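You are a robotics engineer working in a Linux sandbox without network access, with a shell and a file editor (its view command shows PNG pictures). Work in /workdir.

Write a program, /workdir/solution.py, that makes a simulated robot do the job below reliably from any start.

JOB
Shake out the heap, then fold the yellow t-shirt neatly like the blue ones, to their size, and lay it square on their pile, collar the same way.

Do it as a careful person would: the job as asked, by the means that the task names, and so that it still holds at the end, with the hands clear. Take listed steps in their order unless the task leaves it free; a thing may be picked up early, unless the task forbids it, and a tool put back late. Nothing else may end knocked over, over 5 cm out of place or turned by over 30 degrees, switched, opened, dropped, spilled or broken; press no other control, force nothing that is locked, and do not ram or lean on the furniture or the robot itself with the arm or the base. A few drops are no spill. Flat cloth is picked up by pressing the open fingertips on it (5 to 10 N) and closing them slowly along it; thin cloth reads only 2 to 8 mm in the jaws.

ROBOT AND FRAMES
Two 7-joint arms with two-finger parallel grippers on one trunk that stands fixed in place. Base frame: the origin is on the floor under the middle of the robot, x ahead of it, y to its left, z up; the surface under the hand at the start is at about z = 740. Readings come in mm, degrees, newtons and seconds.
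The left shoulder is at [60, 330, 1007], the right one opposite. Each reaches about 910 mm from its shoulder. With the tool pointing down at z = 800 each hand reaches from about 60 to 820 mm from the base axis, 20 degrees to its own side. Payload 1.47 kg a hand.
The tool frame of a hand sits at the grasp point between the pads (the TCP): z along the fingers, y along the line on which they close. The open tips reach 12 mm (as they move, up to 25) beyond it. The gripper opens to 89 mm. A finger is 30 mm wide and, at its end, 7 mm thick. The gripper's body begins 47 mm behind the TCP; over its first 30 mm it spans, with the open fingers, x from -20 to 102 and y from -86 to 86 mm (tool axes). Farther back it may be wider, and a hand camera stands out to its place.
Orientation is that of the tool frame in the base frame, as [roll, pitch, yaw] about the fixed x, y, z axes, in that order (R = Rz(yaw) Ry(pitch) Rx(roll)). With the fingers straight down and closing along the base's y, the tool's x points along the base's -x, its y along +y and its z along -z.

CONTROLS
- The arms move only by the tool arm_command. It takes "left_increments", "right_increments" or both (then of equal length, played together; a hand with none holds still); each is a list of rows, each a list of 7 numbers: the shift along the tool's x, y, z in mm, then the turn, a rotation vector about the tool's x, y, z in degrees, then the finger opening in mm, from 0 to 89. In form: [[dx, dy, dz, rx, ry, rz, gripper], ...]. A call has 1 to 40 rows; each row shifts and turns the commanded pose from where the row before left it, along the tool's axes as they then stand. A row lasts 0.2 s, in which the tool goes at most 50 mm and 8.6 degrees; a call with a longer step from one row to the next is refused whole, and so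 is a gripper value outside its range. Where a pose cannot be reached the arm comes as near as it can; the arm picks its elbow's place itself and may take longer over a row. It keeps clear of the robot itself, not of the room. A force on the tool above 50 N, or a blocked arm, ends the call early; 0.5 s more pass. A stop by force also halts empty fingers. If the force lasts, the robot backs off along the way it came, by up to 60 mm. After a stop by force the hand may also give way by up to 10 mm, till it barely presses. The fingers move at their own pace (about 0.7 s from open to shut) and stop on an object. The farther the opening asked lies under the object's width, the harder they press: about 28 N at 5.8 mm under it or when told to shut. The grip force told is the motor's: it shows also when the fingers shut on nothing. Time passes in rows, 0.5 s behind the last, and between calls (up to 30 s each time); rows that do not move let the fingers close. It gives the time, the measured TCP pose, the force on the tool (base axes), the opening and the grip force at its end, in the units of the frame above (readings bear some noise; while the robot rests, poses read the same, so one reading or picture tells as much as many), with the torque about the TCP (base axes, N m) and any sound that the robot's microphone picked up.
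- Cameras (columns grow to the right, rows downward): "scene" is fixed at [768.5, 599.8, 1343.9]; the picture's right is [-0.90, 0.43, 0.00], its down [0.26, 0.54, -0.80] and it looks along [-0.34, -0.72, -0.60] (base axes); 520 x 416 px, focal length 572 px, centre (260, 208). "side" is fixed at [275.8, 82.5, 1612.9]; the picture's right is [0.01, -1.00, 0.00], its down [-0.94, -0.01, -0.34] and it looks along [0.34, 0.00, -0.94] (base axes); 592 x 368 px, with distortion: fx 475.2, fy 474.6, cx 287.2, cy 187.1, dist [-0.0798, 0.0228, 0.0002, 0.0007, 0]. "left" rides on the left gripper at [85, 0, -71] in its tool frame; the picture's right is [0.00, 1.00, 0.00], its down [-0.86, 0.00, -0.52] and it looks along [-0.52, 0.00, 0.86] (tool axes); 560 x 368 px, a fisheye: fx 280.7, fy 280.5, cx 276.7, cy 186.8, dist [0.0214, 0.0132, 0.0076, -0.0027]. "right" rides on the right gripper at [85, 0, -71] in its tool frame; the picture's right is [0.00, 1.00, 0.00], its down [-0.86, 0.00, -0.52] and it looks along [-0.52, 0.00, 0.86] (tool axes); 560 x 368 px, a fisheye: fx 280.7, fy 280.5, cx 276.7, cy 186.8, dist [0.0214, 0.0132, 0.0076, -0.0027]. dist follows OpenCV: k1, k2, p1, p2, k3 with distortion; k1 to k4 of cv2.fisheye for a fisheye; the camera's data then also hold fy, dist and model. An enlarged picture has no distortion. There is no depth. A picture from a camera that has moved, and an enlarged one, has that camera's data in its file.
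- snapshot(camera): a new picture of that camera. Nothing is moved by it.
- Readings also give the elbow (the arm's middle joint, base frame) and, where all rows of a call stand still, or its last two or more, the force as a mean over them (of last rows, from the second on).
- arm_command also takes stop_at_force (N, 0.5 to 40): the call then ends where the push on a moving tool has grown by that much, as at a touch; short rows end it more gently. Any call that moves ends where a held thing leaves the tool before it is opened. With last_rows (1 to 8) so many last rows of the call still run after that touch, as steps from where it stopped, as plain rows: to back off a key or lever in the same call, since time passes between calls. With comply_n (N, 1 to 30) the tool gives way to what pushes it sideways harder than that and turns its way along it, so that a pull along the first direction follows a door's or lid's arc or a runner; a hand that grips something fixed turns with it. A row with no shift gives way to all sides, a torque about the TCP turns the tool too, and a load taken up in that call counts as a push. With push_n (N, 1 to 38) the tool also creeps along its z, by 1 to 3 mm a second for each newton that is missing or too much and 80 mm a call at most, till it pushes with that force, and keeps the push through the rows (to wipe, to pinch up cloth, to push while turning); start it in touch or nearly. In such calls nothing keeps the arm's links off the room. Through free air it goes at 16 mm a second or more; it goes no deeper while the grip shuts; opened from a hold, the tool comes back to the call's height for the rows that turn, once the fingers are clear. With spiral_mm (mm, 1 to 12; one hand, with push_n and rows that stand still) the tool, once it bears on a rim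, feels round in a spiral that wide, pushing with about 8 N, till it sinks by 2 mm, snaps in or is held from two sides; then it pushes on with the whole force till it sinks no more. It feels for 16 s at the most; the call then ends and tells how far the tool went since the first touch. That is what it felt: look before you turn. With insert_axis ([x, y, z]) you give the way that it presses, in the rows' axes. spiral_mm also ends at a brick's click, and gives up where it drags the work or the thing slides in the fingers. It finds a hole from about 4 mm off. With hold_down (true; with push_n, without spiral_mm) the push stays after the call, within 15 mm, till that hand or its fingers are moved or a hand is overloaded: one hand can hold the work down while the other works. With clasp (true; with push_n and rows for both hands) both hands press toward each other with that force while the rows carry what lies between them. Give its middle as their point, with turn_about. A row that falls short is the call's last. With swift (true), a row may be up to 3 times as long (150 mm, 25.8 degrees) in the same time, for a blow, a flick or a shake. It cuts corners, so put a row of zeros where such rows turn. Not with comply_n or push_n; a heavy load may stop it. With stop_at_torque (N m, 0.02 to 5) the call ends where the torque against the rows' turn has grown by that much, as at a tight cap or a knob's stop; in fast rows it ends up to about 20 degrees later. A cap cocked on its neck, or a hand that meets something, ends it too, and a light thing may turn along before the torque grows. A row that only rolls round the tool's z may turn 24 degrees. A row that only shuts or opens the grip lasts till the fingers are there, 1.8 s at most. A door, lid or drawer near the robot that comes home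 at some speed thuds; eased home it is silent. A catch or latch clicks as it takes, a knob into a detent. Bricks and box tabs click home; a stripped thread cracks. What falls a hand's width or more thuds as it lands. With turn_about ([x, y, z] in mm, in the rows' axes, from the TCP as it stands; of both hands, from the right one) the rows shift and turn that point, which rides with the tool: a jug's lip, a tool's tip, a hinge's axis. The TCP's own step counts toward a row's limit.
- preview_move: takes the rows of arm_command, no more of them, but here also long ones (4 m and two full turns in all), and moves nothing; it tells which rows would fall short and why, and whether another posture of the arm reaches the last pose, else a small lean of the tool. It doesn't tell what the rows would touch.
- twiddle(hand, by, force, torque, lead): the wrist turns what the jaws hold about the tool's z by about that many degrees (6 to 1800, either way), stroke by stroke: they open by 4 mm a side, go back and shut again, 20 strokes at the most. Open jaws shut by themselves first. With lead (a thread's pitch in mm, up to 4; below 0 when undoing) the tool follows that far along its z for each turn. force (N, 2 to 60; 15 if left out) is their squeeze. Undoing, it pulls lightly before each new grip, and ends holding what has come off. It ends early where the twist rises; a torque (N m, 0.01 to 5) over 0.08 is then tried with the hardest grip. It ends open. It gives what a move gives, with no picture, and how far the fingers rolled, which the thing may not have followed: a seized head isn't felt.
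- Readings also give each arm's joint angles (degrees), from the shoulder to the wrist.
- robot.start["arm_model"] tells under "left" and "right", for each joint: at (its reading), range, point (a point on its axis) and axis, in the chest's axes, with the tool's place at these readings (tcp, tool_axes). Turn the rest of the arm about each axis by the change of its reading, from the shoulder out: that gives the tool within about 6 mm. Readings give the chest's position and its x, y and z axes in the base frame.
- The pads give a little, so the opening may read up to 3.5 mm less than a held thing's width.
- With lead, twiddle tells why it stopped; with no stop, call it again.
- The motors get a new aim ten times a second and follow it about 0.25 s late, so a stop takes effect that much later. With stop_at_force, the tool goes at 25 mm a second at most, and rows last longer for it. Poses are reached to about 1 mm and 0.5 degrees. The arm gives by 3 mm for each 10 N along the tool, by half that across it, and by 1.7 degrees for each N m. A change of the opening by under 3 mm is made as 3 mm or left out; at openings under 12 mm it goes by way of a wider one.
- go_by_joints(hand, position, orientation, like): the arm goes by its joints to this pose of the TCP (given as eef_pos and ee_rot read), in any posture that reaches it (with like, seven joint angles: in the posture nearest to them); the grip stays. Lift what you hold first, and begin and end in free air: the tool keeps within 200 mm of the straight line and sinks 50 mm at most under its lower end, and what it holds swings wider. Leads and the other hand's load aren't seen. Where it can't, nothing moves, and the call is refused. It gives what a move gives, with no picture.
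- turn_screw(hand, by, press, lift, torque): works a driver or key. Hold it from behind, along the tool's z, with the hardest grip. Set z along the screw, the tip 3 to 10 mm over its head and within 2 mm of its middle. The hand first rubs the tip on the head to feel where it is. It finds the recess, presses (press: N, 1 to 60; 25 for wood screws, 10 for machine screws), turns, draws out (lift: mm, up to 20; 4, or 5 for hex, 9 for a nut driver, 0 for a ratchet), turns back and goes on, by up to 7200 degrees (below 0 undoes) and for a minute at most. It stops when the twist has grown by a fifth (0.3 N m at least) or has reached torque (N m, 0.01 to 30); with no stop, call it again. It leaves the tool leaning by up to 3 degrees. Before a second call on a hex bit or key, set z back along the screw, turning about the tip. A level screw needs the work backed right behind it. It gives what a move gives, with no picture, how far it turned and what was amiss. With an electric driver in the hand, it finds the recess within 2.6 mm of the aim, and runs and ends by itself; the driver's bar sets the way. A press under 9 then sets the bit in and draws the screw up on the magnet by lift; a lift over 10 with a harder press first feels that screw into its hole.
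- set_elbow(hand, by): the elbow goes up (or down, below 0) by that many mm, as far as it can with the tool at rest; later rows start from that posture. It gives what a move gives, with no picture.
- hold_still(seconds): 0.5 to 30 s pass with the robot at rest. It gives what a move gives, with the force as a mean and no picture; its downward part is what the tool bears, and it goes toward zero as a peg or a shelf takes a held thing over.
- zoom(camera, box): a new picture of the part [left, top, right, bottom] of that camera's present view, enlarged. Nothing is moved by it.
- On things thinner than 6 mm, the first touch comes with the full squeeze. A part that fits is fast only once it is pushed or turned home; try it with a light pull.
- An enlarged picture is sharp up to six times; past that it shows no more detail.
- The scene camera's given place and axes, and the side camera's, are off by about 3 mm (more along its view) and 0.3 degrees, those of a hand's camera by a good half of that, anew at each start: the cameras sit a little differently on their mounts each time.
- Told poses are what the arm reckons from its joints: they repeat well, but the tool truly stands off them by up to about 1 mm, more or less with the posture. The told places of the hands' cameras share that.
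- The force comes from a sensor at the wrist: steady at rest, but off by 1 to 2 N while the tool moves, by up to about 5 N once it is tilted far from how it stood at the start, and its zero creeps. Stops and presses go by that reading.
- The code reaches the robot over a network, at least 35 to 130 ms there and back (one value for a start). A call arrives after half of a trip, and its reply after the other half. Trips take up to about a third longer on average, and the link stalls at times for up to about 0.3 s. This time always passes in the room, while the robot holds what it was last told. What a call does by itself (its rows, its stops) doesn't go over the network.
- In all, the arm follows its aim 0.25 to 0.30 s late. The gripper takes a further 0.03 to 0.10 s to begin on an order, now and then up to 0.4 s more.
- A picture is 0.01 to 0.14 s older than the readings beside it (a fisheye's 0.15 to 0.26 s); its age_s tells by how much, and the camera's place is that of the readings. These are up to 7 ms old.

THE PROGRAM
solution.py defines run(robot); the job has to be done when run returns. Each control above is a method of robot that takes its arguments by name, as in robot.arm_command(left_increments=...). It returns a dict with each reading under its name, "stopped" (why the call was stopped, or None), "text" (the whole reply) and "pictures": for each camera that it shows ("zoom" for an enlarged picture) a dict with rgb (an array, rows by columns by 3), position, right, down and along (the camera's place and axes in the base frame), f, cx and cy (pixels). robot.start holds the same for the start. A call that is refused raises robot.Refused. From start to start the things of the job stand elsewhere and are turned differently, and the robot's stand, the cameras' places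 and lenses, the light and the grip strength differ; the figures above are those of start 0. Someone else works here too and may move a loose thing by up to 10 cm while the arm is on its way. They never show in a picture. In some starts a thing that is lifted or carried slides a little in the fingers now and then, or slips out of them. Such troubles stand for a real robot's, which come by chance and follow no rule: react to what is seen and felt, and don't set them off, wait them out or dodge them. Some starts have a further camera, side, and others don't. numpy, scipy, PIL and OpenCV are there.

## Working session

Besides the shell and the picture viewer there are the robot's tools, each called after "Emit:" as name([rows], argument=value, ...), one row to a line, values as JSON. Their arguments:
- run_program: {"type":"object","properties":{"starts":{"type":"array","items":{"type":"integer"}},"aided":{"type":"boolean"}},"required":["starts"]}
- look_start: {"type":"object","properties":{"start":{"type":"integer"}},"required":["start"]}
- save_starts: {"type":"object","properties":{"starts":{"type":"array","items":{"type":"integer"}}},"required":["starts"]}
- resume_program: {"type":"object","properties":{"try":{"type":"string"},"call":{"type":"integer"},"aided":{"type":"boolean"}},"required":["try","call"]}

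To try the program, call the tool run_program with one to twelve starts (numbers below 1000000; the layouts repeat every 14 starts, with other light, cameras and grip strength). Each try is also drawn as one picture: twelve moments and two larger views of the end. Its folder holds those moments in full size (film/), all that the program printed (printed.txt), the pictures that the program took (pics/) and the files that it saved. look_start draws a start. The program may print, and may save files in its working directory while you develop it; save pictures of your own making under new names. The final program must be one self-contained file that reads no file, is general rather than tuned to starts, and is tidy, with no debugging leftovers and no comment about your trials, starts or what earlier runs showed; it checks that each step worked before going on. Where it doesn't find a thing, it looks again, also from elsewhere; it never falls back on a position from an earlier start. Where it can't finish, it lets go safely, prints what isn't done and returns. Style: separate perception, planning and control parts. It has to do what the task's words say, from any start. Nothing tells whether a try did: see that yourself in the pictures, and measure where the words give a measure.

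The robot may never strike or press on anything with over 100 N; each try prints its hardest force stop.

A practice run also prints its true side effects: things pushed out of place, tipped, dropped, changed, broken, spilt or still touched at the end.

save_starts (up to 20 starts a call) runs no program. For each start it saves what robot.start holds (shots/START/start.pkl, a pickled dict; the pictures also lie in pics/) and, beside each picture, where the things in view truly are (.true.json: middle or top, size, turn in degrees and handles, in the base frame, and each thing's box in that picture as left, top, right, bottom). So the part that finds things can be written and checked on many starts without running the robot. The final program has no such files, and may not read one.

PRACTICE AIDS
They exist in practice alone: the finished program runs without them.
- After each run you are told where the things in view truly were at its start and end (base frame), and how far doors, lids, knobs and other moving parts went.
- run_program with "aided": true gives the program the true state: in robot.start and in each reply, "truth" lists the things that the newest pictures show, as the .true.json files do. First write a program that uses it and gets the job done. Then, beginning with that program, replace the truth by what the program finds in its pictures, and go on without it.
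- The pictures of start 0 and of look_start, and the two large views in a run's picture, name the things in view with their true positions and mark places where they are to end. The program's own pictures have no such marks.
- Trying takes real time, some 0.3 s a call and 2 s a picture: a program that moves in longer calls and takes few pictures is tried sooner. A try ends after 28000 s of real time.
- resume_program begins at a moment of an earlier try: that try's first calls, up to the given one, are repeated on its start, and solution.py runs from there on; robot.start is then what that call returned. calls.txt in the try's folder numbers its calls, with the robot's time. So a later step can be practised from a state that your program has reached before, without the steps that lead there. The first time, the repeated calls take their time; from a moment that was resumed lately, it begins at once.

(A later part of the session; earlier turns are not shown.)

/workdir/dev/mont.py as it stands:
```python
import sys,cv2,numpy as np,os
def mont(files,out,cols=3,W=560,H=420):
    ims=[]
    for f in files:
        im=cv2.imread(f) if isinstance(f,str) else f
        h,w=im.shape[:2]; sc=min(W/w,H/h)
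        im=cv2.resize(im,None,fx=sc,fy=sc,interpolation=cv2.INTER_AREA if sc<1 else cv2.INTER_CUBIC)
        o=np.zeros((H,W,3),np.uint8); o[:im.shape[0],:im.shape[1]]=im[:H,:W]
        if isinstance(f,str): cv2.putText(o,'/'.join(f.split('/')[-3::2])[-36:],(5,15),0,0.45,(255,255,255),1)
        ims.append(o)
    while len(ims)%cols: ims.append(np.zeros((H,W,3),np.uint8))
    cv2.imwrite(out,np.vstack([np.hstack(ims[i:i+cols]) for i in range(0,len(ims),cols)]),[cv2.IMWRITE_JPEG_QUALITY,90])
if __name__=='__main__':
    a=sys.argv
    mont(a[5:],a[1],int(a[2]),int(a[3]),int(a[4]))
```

```bash
cd /workdir; python dev/mont.py tmp/m1.jpg 4 480 480 runs/013_start7/pics/{094,107,120,133}_zoom.png runs/013_start7/pics/{140_scene,141_side,148_zoom}.png runs/013_start7/film/09_195s.png $(ls runs/013_start8/pics/*zoom.png | tail -5) $(ls runs/013_start2/pics/*zoom.png | tail -1) $(ls runs/013_start6/pics/*zoom.png | tail -1) runs/013_start7/pics/010_zoom.png
```

```text
(no output)
```

View /workdir/tmp/m1.jpg

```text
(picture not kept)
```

```bash
cd /workdir; for n in 0 1 2 3 6 9 10 11 4; do echo $n: $(ls runs/013_start$n/pics/*zoom.png | xargs -n1 basename | tr '\n' ' '); done; grep -h "PLAN spread hem" runs/013_start{0,1,2,3,6,7,8,9,10,11}/log.txt | cut -c1-170;  grep -B22 "STATE hem" runs/013_start7/log.txt | sed -E 's/ +[0-9]+s / /' | cut -c1-240 | head -19; grep -B6 SETBACK runs/013_start{0,9}/log.txt | cut -c1-260
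```

```text
0: 010_zoom.png 055_zoom.png 070_zoom.png 090_zoom.png 108_zoom.png 126_zoom.png 139_zoom.png 152_zoom.png
1: 010_zoom.png 055_zoom.png 099_zoom.png 116_zoom.png 134_zoom.png 153_zoom.png
2: 010_zoom.png 055_zoom.png 074_zoom.png 094_zoom.png 107_zoom.png 120_zoom.png 133_zoom.png 148_zoom.png
3: 010_zoom.png 055_zoom.png 075_zoom.png 096_zoom.png 109_zoom.png 122_zoom.png
6: 010_zoom.png 054_zoom.png 073_zoom.png 094_zoom.png 113_zoom.png 126_zoom.png 139_zoom.png 152_zoom.png 166_zoom.png
9: 010_zoom.png 055_zoom.png 070_zoom.png 112_zoom.png 132_zoom.png 150_zoom.png
10: 010_zoom.png 056_zoom.png 076_zoom.png 097_zoom.png 110_zoom.png 123_zoom.png 136_zoom.png 151_zoom.png
11: 010_zoom.png 056_zoom.png 076_zoom.png 096_zoom.png 115_zoom.png 128_zoom.png 141_zoom.png 153_zoom.png 167_zoom.png
4: 010_zoom.png 055_zoom.png 076_zoom.png 097_zoom.png 116_zoom.png 134_zoom.png 154_zoom.png
 162.1  1579s PLAN spread hem -1 295 left at [768,166] closing -152 sweep 1 open 38 yaw -62 lean [9,-18] cost 55 end lean [16,0]
 162.1  1579s PLAN spread hem -1 295 right at [756,-74] closing 148 sweep 1 open 38 yaw 58 lean [11,17] cost 55 end lean [16,0]
 178.7  1846s PLAN spread hem -1 388 left at [750,88] closing 135 sweep 1 open 38 yaw 45 lean [28,28] cost 125 end lean [16,0]
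 178.7  1846s PLAN spread hem -1 388 right at [760,-116] closing 170 sweep 1 open 38 yaw 80 lean [5,30] cost 33 end lean [16,0]
 117.0  1344s PLAN spread hem -1 202 left at [736,216] closing 170 sweep 1 open 38 yaw -100 lean [-2,-10] cost 72 end lean [16,0]
 117.0  1344s PLAN spread hem -1 202 right at [754,-25] closing 155 sweep 1 open 38 yaw 65 lean [13,27] cost 61 end lean [16,0]
 119.2  1350s PLAN spread hem -1 140 left at [736,203] closing -168 sweep 1 open 38 yaw -78 lean [0,0] cost 55 end lean [16,0]
 119.2  1350s PLAN spread hem -1 140 right at [736,-51] closing 162 sweep 1 open 38 yaw 72 lean [6,19] cost 26 end lean [16,0]
 142.7  1384s PLAN spread hem -1 234 left at [726,100] closing -170 sweep 1 open 38 yaw -80 lean [2,-10] cost 8.6 end lean [16,0]
 142.7  1384s PLAN spread hem -1 234 right at [764,-149] closing 160 sweep 1 open 38 yaw 70 lean [7,19] cost 57 end lean [16,0]
 114.7  1150s PLAN spread hem -1 286 left at [750,75] closing -166 sweep 1 open 38 yaw -76 lean [7,-29] cost 32 end lean [16,0]
 114.7  1150s PLAN spread hem -1 286 right at [752,-160] closing 149 sweep 1 open 38 yaw -121 lean [5,9] cost 178 end lean [16,0]
  89.3  1098s PLAN spread hem -1 58 left at [654,203] closing 180 sweep 1 open 38 yaw -90 lean [0,-40] cost 24 end lean [16,0]
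  89.3  1098s PLAN spread hem -1 58 right at [652,-45] closing 180 sweep 1 open 38 yaw -90 lean [0,20] cost 34 end lean [16,0]
 200.5  1963s PLAN spread hem -1 215 left at [744,206] closing -180 sweep 1 open 38 yaw -90 lean [0,0] cost 108 end lean [16,0]
 200.5  1963s PLAN spread hem -1 215 right at [746,-36] closing 150 sweep 1 open 38 yaw 60 lean [10,17] cost 54 end lean [16,0]
 112.8  1231s PLAN spread hem -1 234 left at [738,137] closing -175 sweep 1 open 38 yaw -85 lean [2,-20] cost 13.27 end lean [16,0]
 112.8  1231s PLAN spread hem -1 234 right at [756,-106] closing 155 sweep 1 open 38 yaw 65 lean [8,18] cost 55 end lean [16,0]
 114.8  1245s PLAN spread hem -1 192 left at [746,192] closing 129 sweep 1 open 38 yaw 39 lean [31,25] cost 125 end lean [16,0]
 114.8  1245s PLAN spread hem -1 192 right at [738,-50] closing 164 sweep 1 open 38 yaw 74 lean [6,19] cost 27 end lean [16,0]
 107.4   mv 5  L [361,92,848] y 61 l [16,0] g 24 F [0,0.1,0] ERR 5.47 R [362,-145,848] y 91 l [16,0] g 24 F [0.3,-0.5,-0.1] ERR 5.75  | [[772,-178,743],[775,105,742],[518,134,748],[472,-160,741]] [357,-9,742] 0.86 768
 109.8   mv 0 j R [544,-214,1198] y 70 l [6,16] g 24 F [0.1,0,0.3]  | [[772,-178,743],[775,105,742],[518,134,748],[472,-160,741]] [357,-9,742] 0.86 768
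 113.7   mv 0 j L [544,165,1198] y -70 l [6,-16] g 24 F [0,0,0.3]  | [[772,-178,743],[775,105,742],[518,134,748],[472,-160,741]] [357,-9,742] 0.86 768
 114.7   mv 2 s L [544,164,1196] y -70 l [6,-16] g 89 F [0.2,0.1,0.1] R [545,-215,1197] y 70 l [6,16] g 89 F [0.4,-0.1,-0.1]  | [[772,-178,743],[775,105,742],[518,134,748],[472,-160,741]] [357,-9,742] 0.86 768
 114.7 STATE shoulders merit 0.55 body 0.58 shoulders [1,1] hem 0.33 sides 0 cuffs [0.07,0] collar 1 front True up 179 [775,-26] area 126664
 114.7 costs [286]
 114.7 PLAN spread hem -1 286 left at [750,75] closing -166 sweep 1 open 38 yaw -76 lean [7,-29] cost 32 end lean [16,0]
 114.7 PLAN spread hem -1 286 right at [752,-160] closing 149 sweep 1 open 38 yaw -121 lean [5,9] cost 178 end lean [16,0]
 119.4   mv 11 s L [758,119,824] y -76 l [7,-29] g 38 F [0,0.1,-0.1] R [762,-181,830] y -121 l [5,9] g 38 F [0.2,-0.3,0]  | [[772,-178,743],[775,105,742],[518,134,748],[472,-160,741]] [357,-9,742] 0.86 768
 120.6   mv 3  L [766,90,772] y -76 l [7,-29] g 38 F [-0.3,0.3,0.2] R [767,-172,771] y -121 l [5,9] g 38 F [0.5,-0.3,0.1]  | [[773,-177,743],[775,105,742],[518,134,748],[472,-160,741]] [357,-9,742] 0.86 768
 122.9   mv 8 p L [751,81,770] y -76 l [8,-29] g 2.4 F [1.6,0.5,6.4] R [754,-161,769] y -121 l [5,9] g 3.5 F [0.5,-0.9,6.4]  | [[754,-159,747],[752,91,745],[518,135,748],[472,-160,741]] [357,-9,742] 0.84 769
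 127.0   mv 13  L [533,92,1212] y -76 l [7,0] g 2.4 F [0.3,-0.1,-0.2] ERR 5.42 R [533,-142,1211] y -121 l [8,0] g 3.5 F [0.1,-0.2,-0.2] ERR 5.58  | [[535,-143,1190],[532,113,1194],[575,150,882],[570,-180,871]] [543,5,791] 0.14 1203
 128.6   mv 1  L [532,84,1212] y -76 l [7,0] g 2.4 F [0.2,-0.1,-0.2] R [532,-135,1211] y -121 l [8,0] g 3.5 F [0.1,0,-0.3] ERR 5.45  | [[534,-136,1190],[532,105,1195],[550,145,880],[562,-171,870]] [528,6,790] 0.16 1203
 129.4   mv 1  L [532,96,1212] y -76 l [7,0] g 2.4 F [0.2,-0.2,-0.4] R [532,-146,1212] y -121 l [8,0] g 3.5 F [0,0.3,-0.3]  | [[533,-147,1190],[532,117,1195],[550,157,879],[555,-184,869]] [524,4,792] 0.14 1203
 130.2   mv 1  L [532,106,1212] y -76 l [7,0] g 2.4 F [0.3,-1.4,-0.4] R [531,-156,1211] y -121 l [8,0] g 3.5 F [0.1,1.4,-0.2] ERR 5.45  | [[533,-157,1190],[532,127,1194],[540,168,879],[555,-188,870]] [528,3,794] 0.14 1203
 130.2 stretched 264 1.35 0.05
 131.1   mv 1  L [532,104,1212] y -76 l [7,0] g 2.4 F [0.3,-1.1,-0.1] R [532,-154,1212] y -121 l [8,0] g 3.5 F [0.1,0.7,-0.3] ERR 5.27  | [[533,-156,1190],[532,125,1195],[552,158,879],[557,-186,870]] [527,3,794] 0.14 1203
 136.3   mv 23 s L [362,105,772] y -76 l [32,0] g 2.4 F [0.4,-1.3,0.6] R [362,-155,772] y -121 l [31,0] g 3.3 F [0.3,1,0.8]  | [[372,-157,751],[370,125,754],[658,224,743],[666,-245,741]] [758,-3,742] 0.91 762
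 138.2   mv 5  L [326,105,850] y -76 l [16,0] g 24 F [0.3,0,0.2] R [326,-154,849] y -121 l [16,0] g 24 F [0.3,0.1,0]  | [[351,-150,748],[346,119,756],[658,224,743],[666,-245,741]] [758,-3,742] 0.97 762
runs/013_start0/log.txt-  82.4  1098s costs [159]
runs/013_start0/log.txt-  82.4  1098s PLAN spread shoulders -1 159 left at [503,266] closing -163 sweep 1 open 42 yaw -73 lean [6,-19] cost 37 end lean [16,0]
runs/013_start0/log.txt-  82.4  1098s PLAN spread shoulders -1 159 right at [635,79] closing -98 sweep 1 open 42 yaw -8 lean [20,-3] cost 123 end lean [16,0]
runs/013_start0/log.txt-  86.2  1102s   mv 5 s L [516,295,828] y -73 l [6,-19] g 42 F [-0.2,0.3,-0.3] R [612,104,830] y -8 l [20,-3] g 42 F [0,-0.3,-0.1]  | [[573,67,757],[388,-126,755],[672,-47,741],[429,279,742]] [606,206,742] 0.61 778
runs/013_start0/log.txt-  88.2  1112s   mv 3  L [521,277,772] y -73 l [6,-19] g 42 F [-0.3,0.4,-0.3] R [631,101,773] y -8 l [20,-3] g 42 F [0,0.1,-0.2]  | [[573,67,757],[388,-126,755],[672,-47,741],[429,279,742]] [606,206,742] 0.61 777
runs/013_start0/log.txt-  90.4  1130s   mv 8 p L [504,270,770] y -73 l [6,-19] g 0 F [1.2,0.8,4.8] R [632,84,770] y -8 l [20,-2] g 5.3 F [-0.8,2.7,6] ERR 5.67  | [[574,68,756],[390,-127,755],[673,-43,741],[430,280,741]] [605,178,742] 0.59 776
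runs/013_start0/log.txt:  90.4  1130s SETBACK the left hand holds no cloth
--
runs/013_start9/log.txt-  84.8  1046s STATE shake merit 0.36 body 0 shoulders [0,0.75] hem 0 sides 0 cuffs [0.2,1] collar 0 front True up 41 [296,-65] area 76396
runs/013_start9/log.txt-  86.8  1047s   mv 4 s R [329,-481,1124] y 40 l [0,0] g 88 F [-0.3,-0.2,0]  | [[574,30,742],[405,-186,742],[701,-33,747],[412,297,742]] [563,136,768] 0.54 791
runs/013_start9/log.txt-  88.2  1049s   mv 4 s L [411,287,878] y -89 l [0,0] g 64 F [0.3,0.2,-0.3]  | [[574,30,742],[405,-186,742],[701,-33,747],[412,297,742]] [563,136,768] 0.54 791
runs/013_start9/log.txt-  89.7  1051s   mv 4  L [411,287,767] y -89 l [0,0] g 64 F [-0.1,0,0.1]  | [[574,30,742],[405,-186,742],[701,-33,747],[412,297,742]] [563,136,768] 0.54 791
runs/013_start9/log.txt-  91.4  1060s   mv 3 p L [411,287,765] y -89 l [0,0] g 4.4 F [0,0.1,0.5] stopped in row 3 (left hand): the force on the tool passed its limit at 50 N (the readings are from after the stop); the commanded pose is now the measured one | [
runs/013_start9/log.txt-  91.4  1060s   tx stopped in row 3 (left hand): the force on the tool passed its limit at 50 N (the readings are from after the stop); the commanded pose is now the measured one
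runs/013_start9/log.txt:  91.4  1060s SETBACK stopped in row 3 (left hand): the force on the tool passed its limit at 50 N (the readings are from after the stop); the commanded pose is now the measured one
```

```bash
cd /workdir; python dev/mont.py tmp/m1.jpg 4 440 440 runs/013_start0/pics/126_zoom.png runs/013_start2/pics/094_zoom.png runs/013_start3/pics/096_zoom.png runs/013_start6/pics/113_zoom.png runs/013_start9/pics/150_zoom.png runs/013_start10/pics/097_zoom.png runs/013_start11/pics/096_zoom.png runs/013_start1/pics/134_zoom.png runs/013_start4/pics/{076,154}_zoom.png runs/013_start6/pics/{139,152}_zoom.png
```

```text
(no output)
```

View /workdir/tmp/m1.jpg

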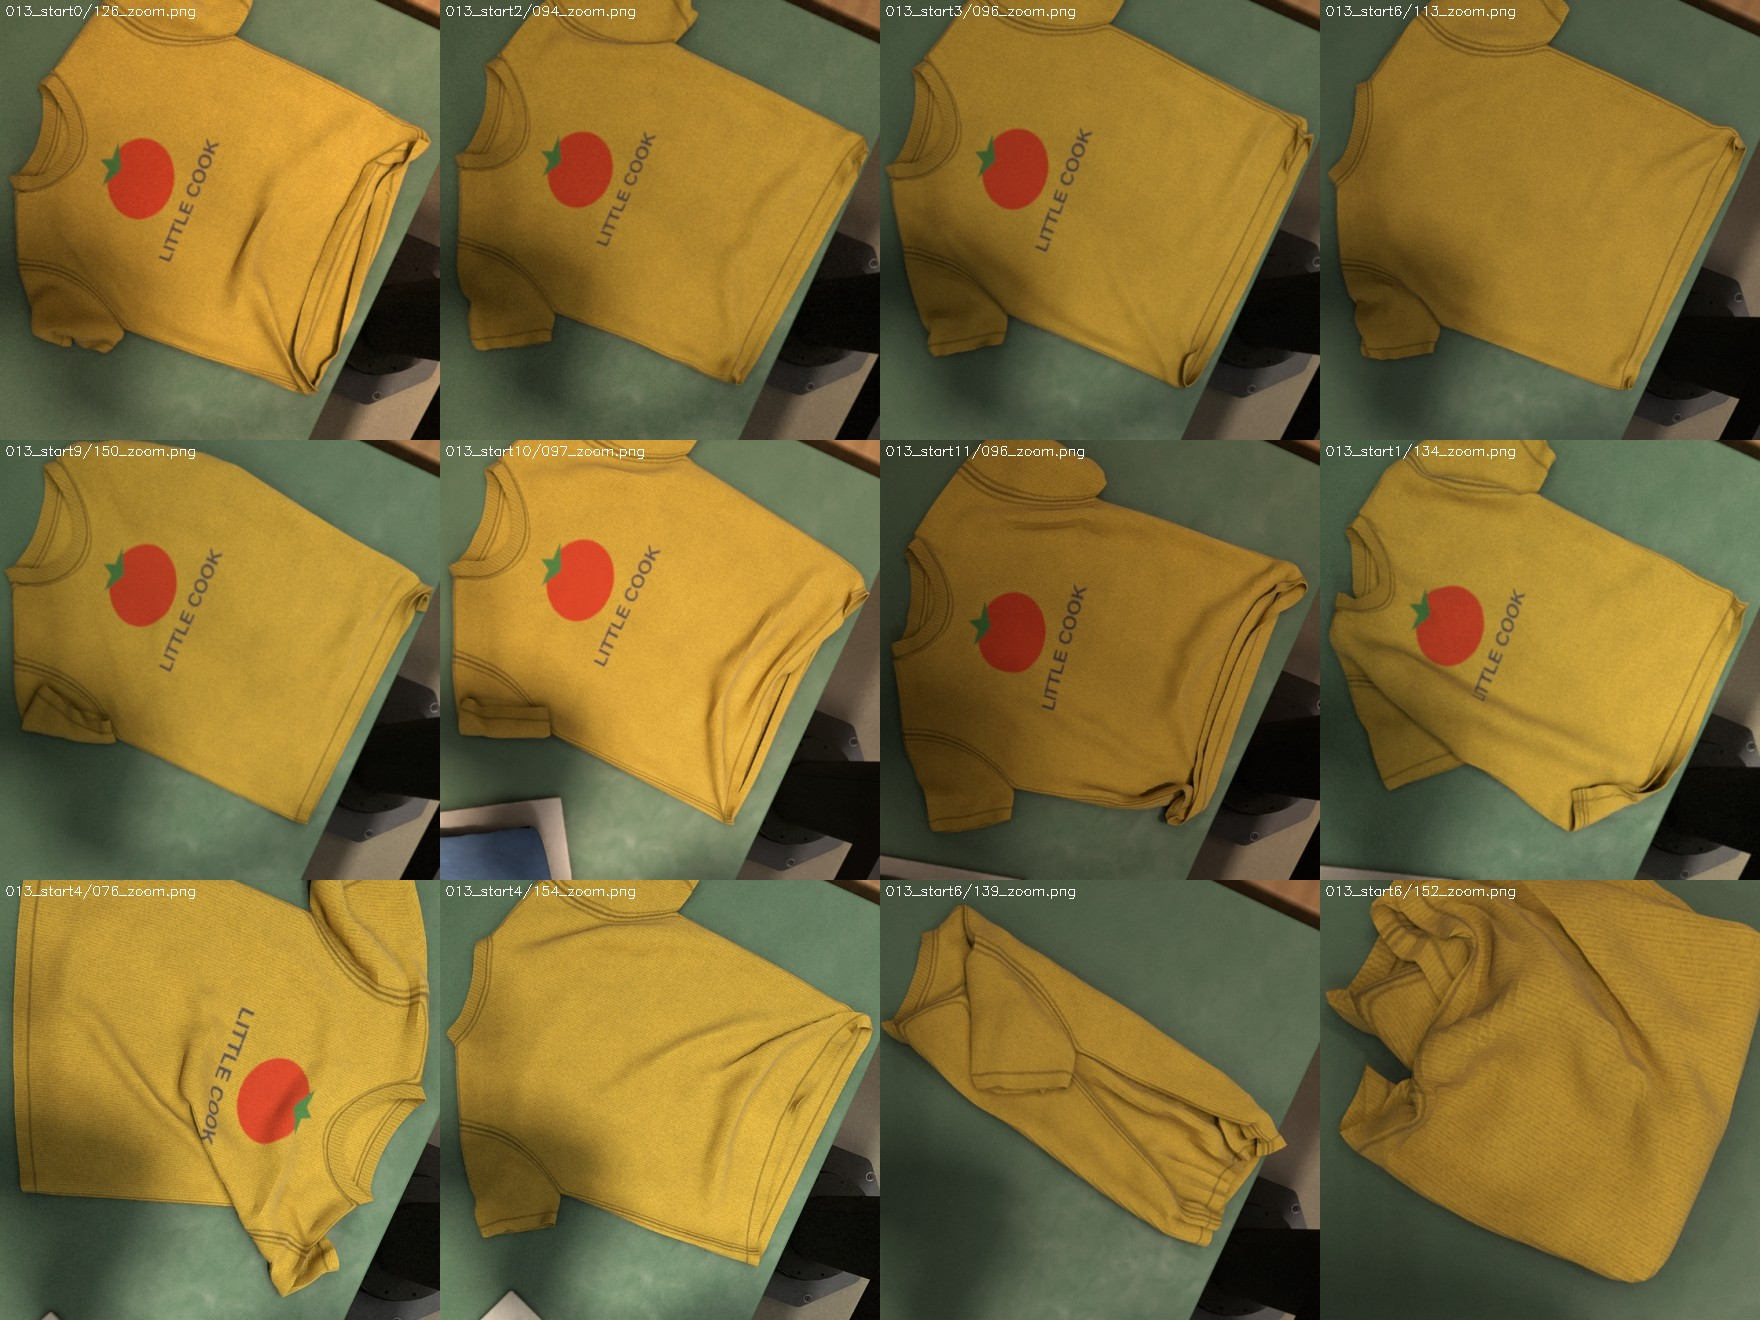

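```bash
cd /workdir; python dev/mont.py tmp/m1.jpg 3 600 480 runs/013_start7/pics/092_left.png runs/013_start7/pics/093_right.png runs/013_start7/film/06_114s.png runs/013_start3/pics/000_scene.png runs/013_start2/pics/000_scene.png runs/013_start7/d06_laid.jpg
```

```text
(no output)
```

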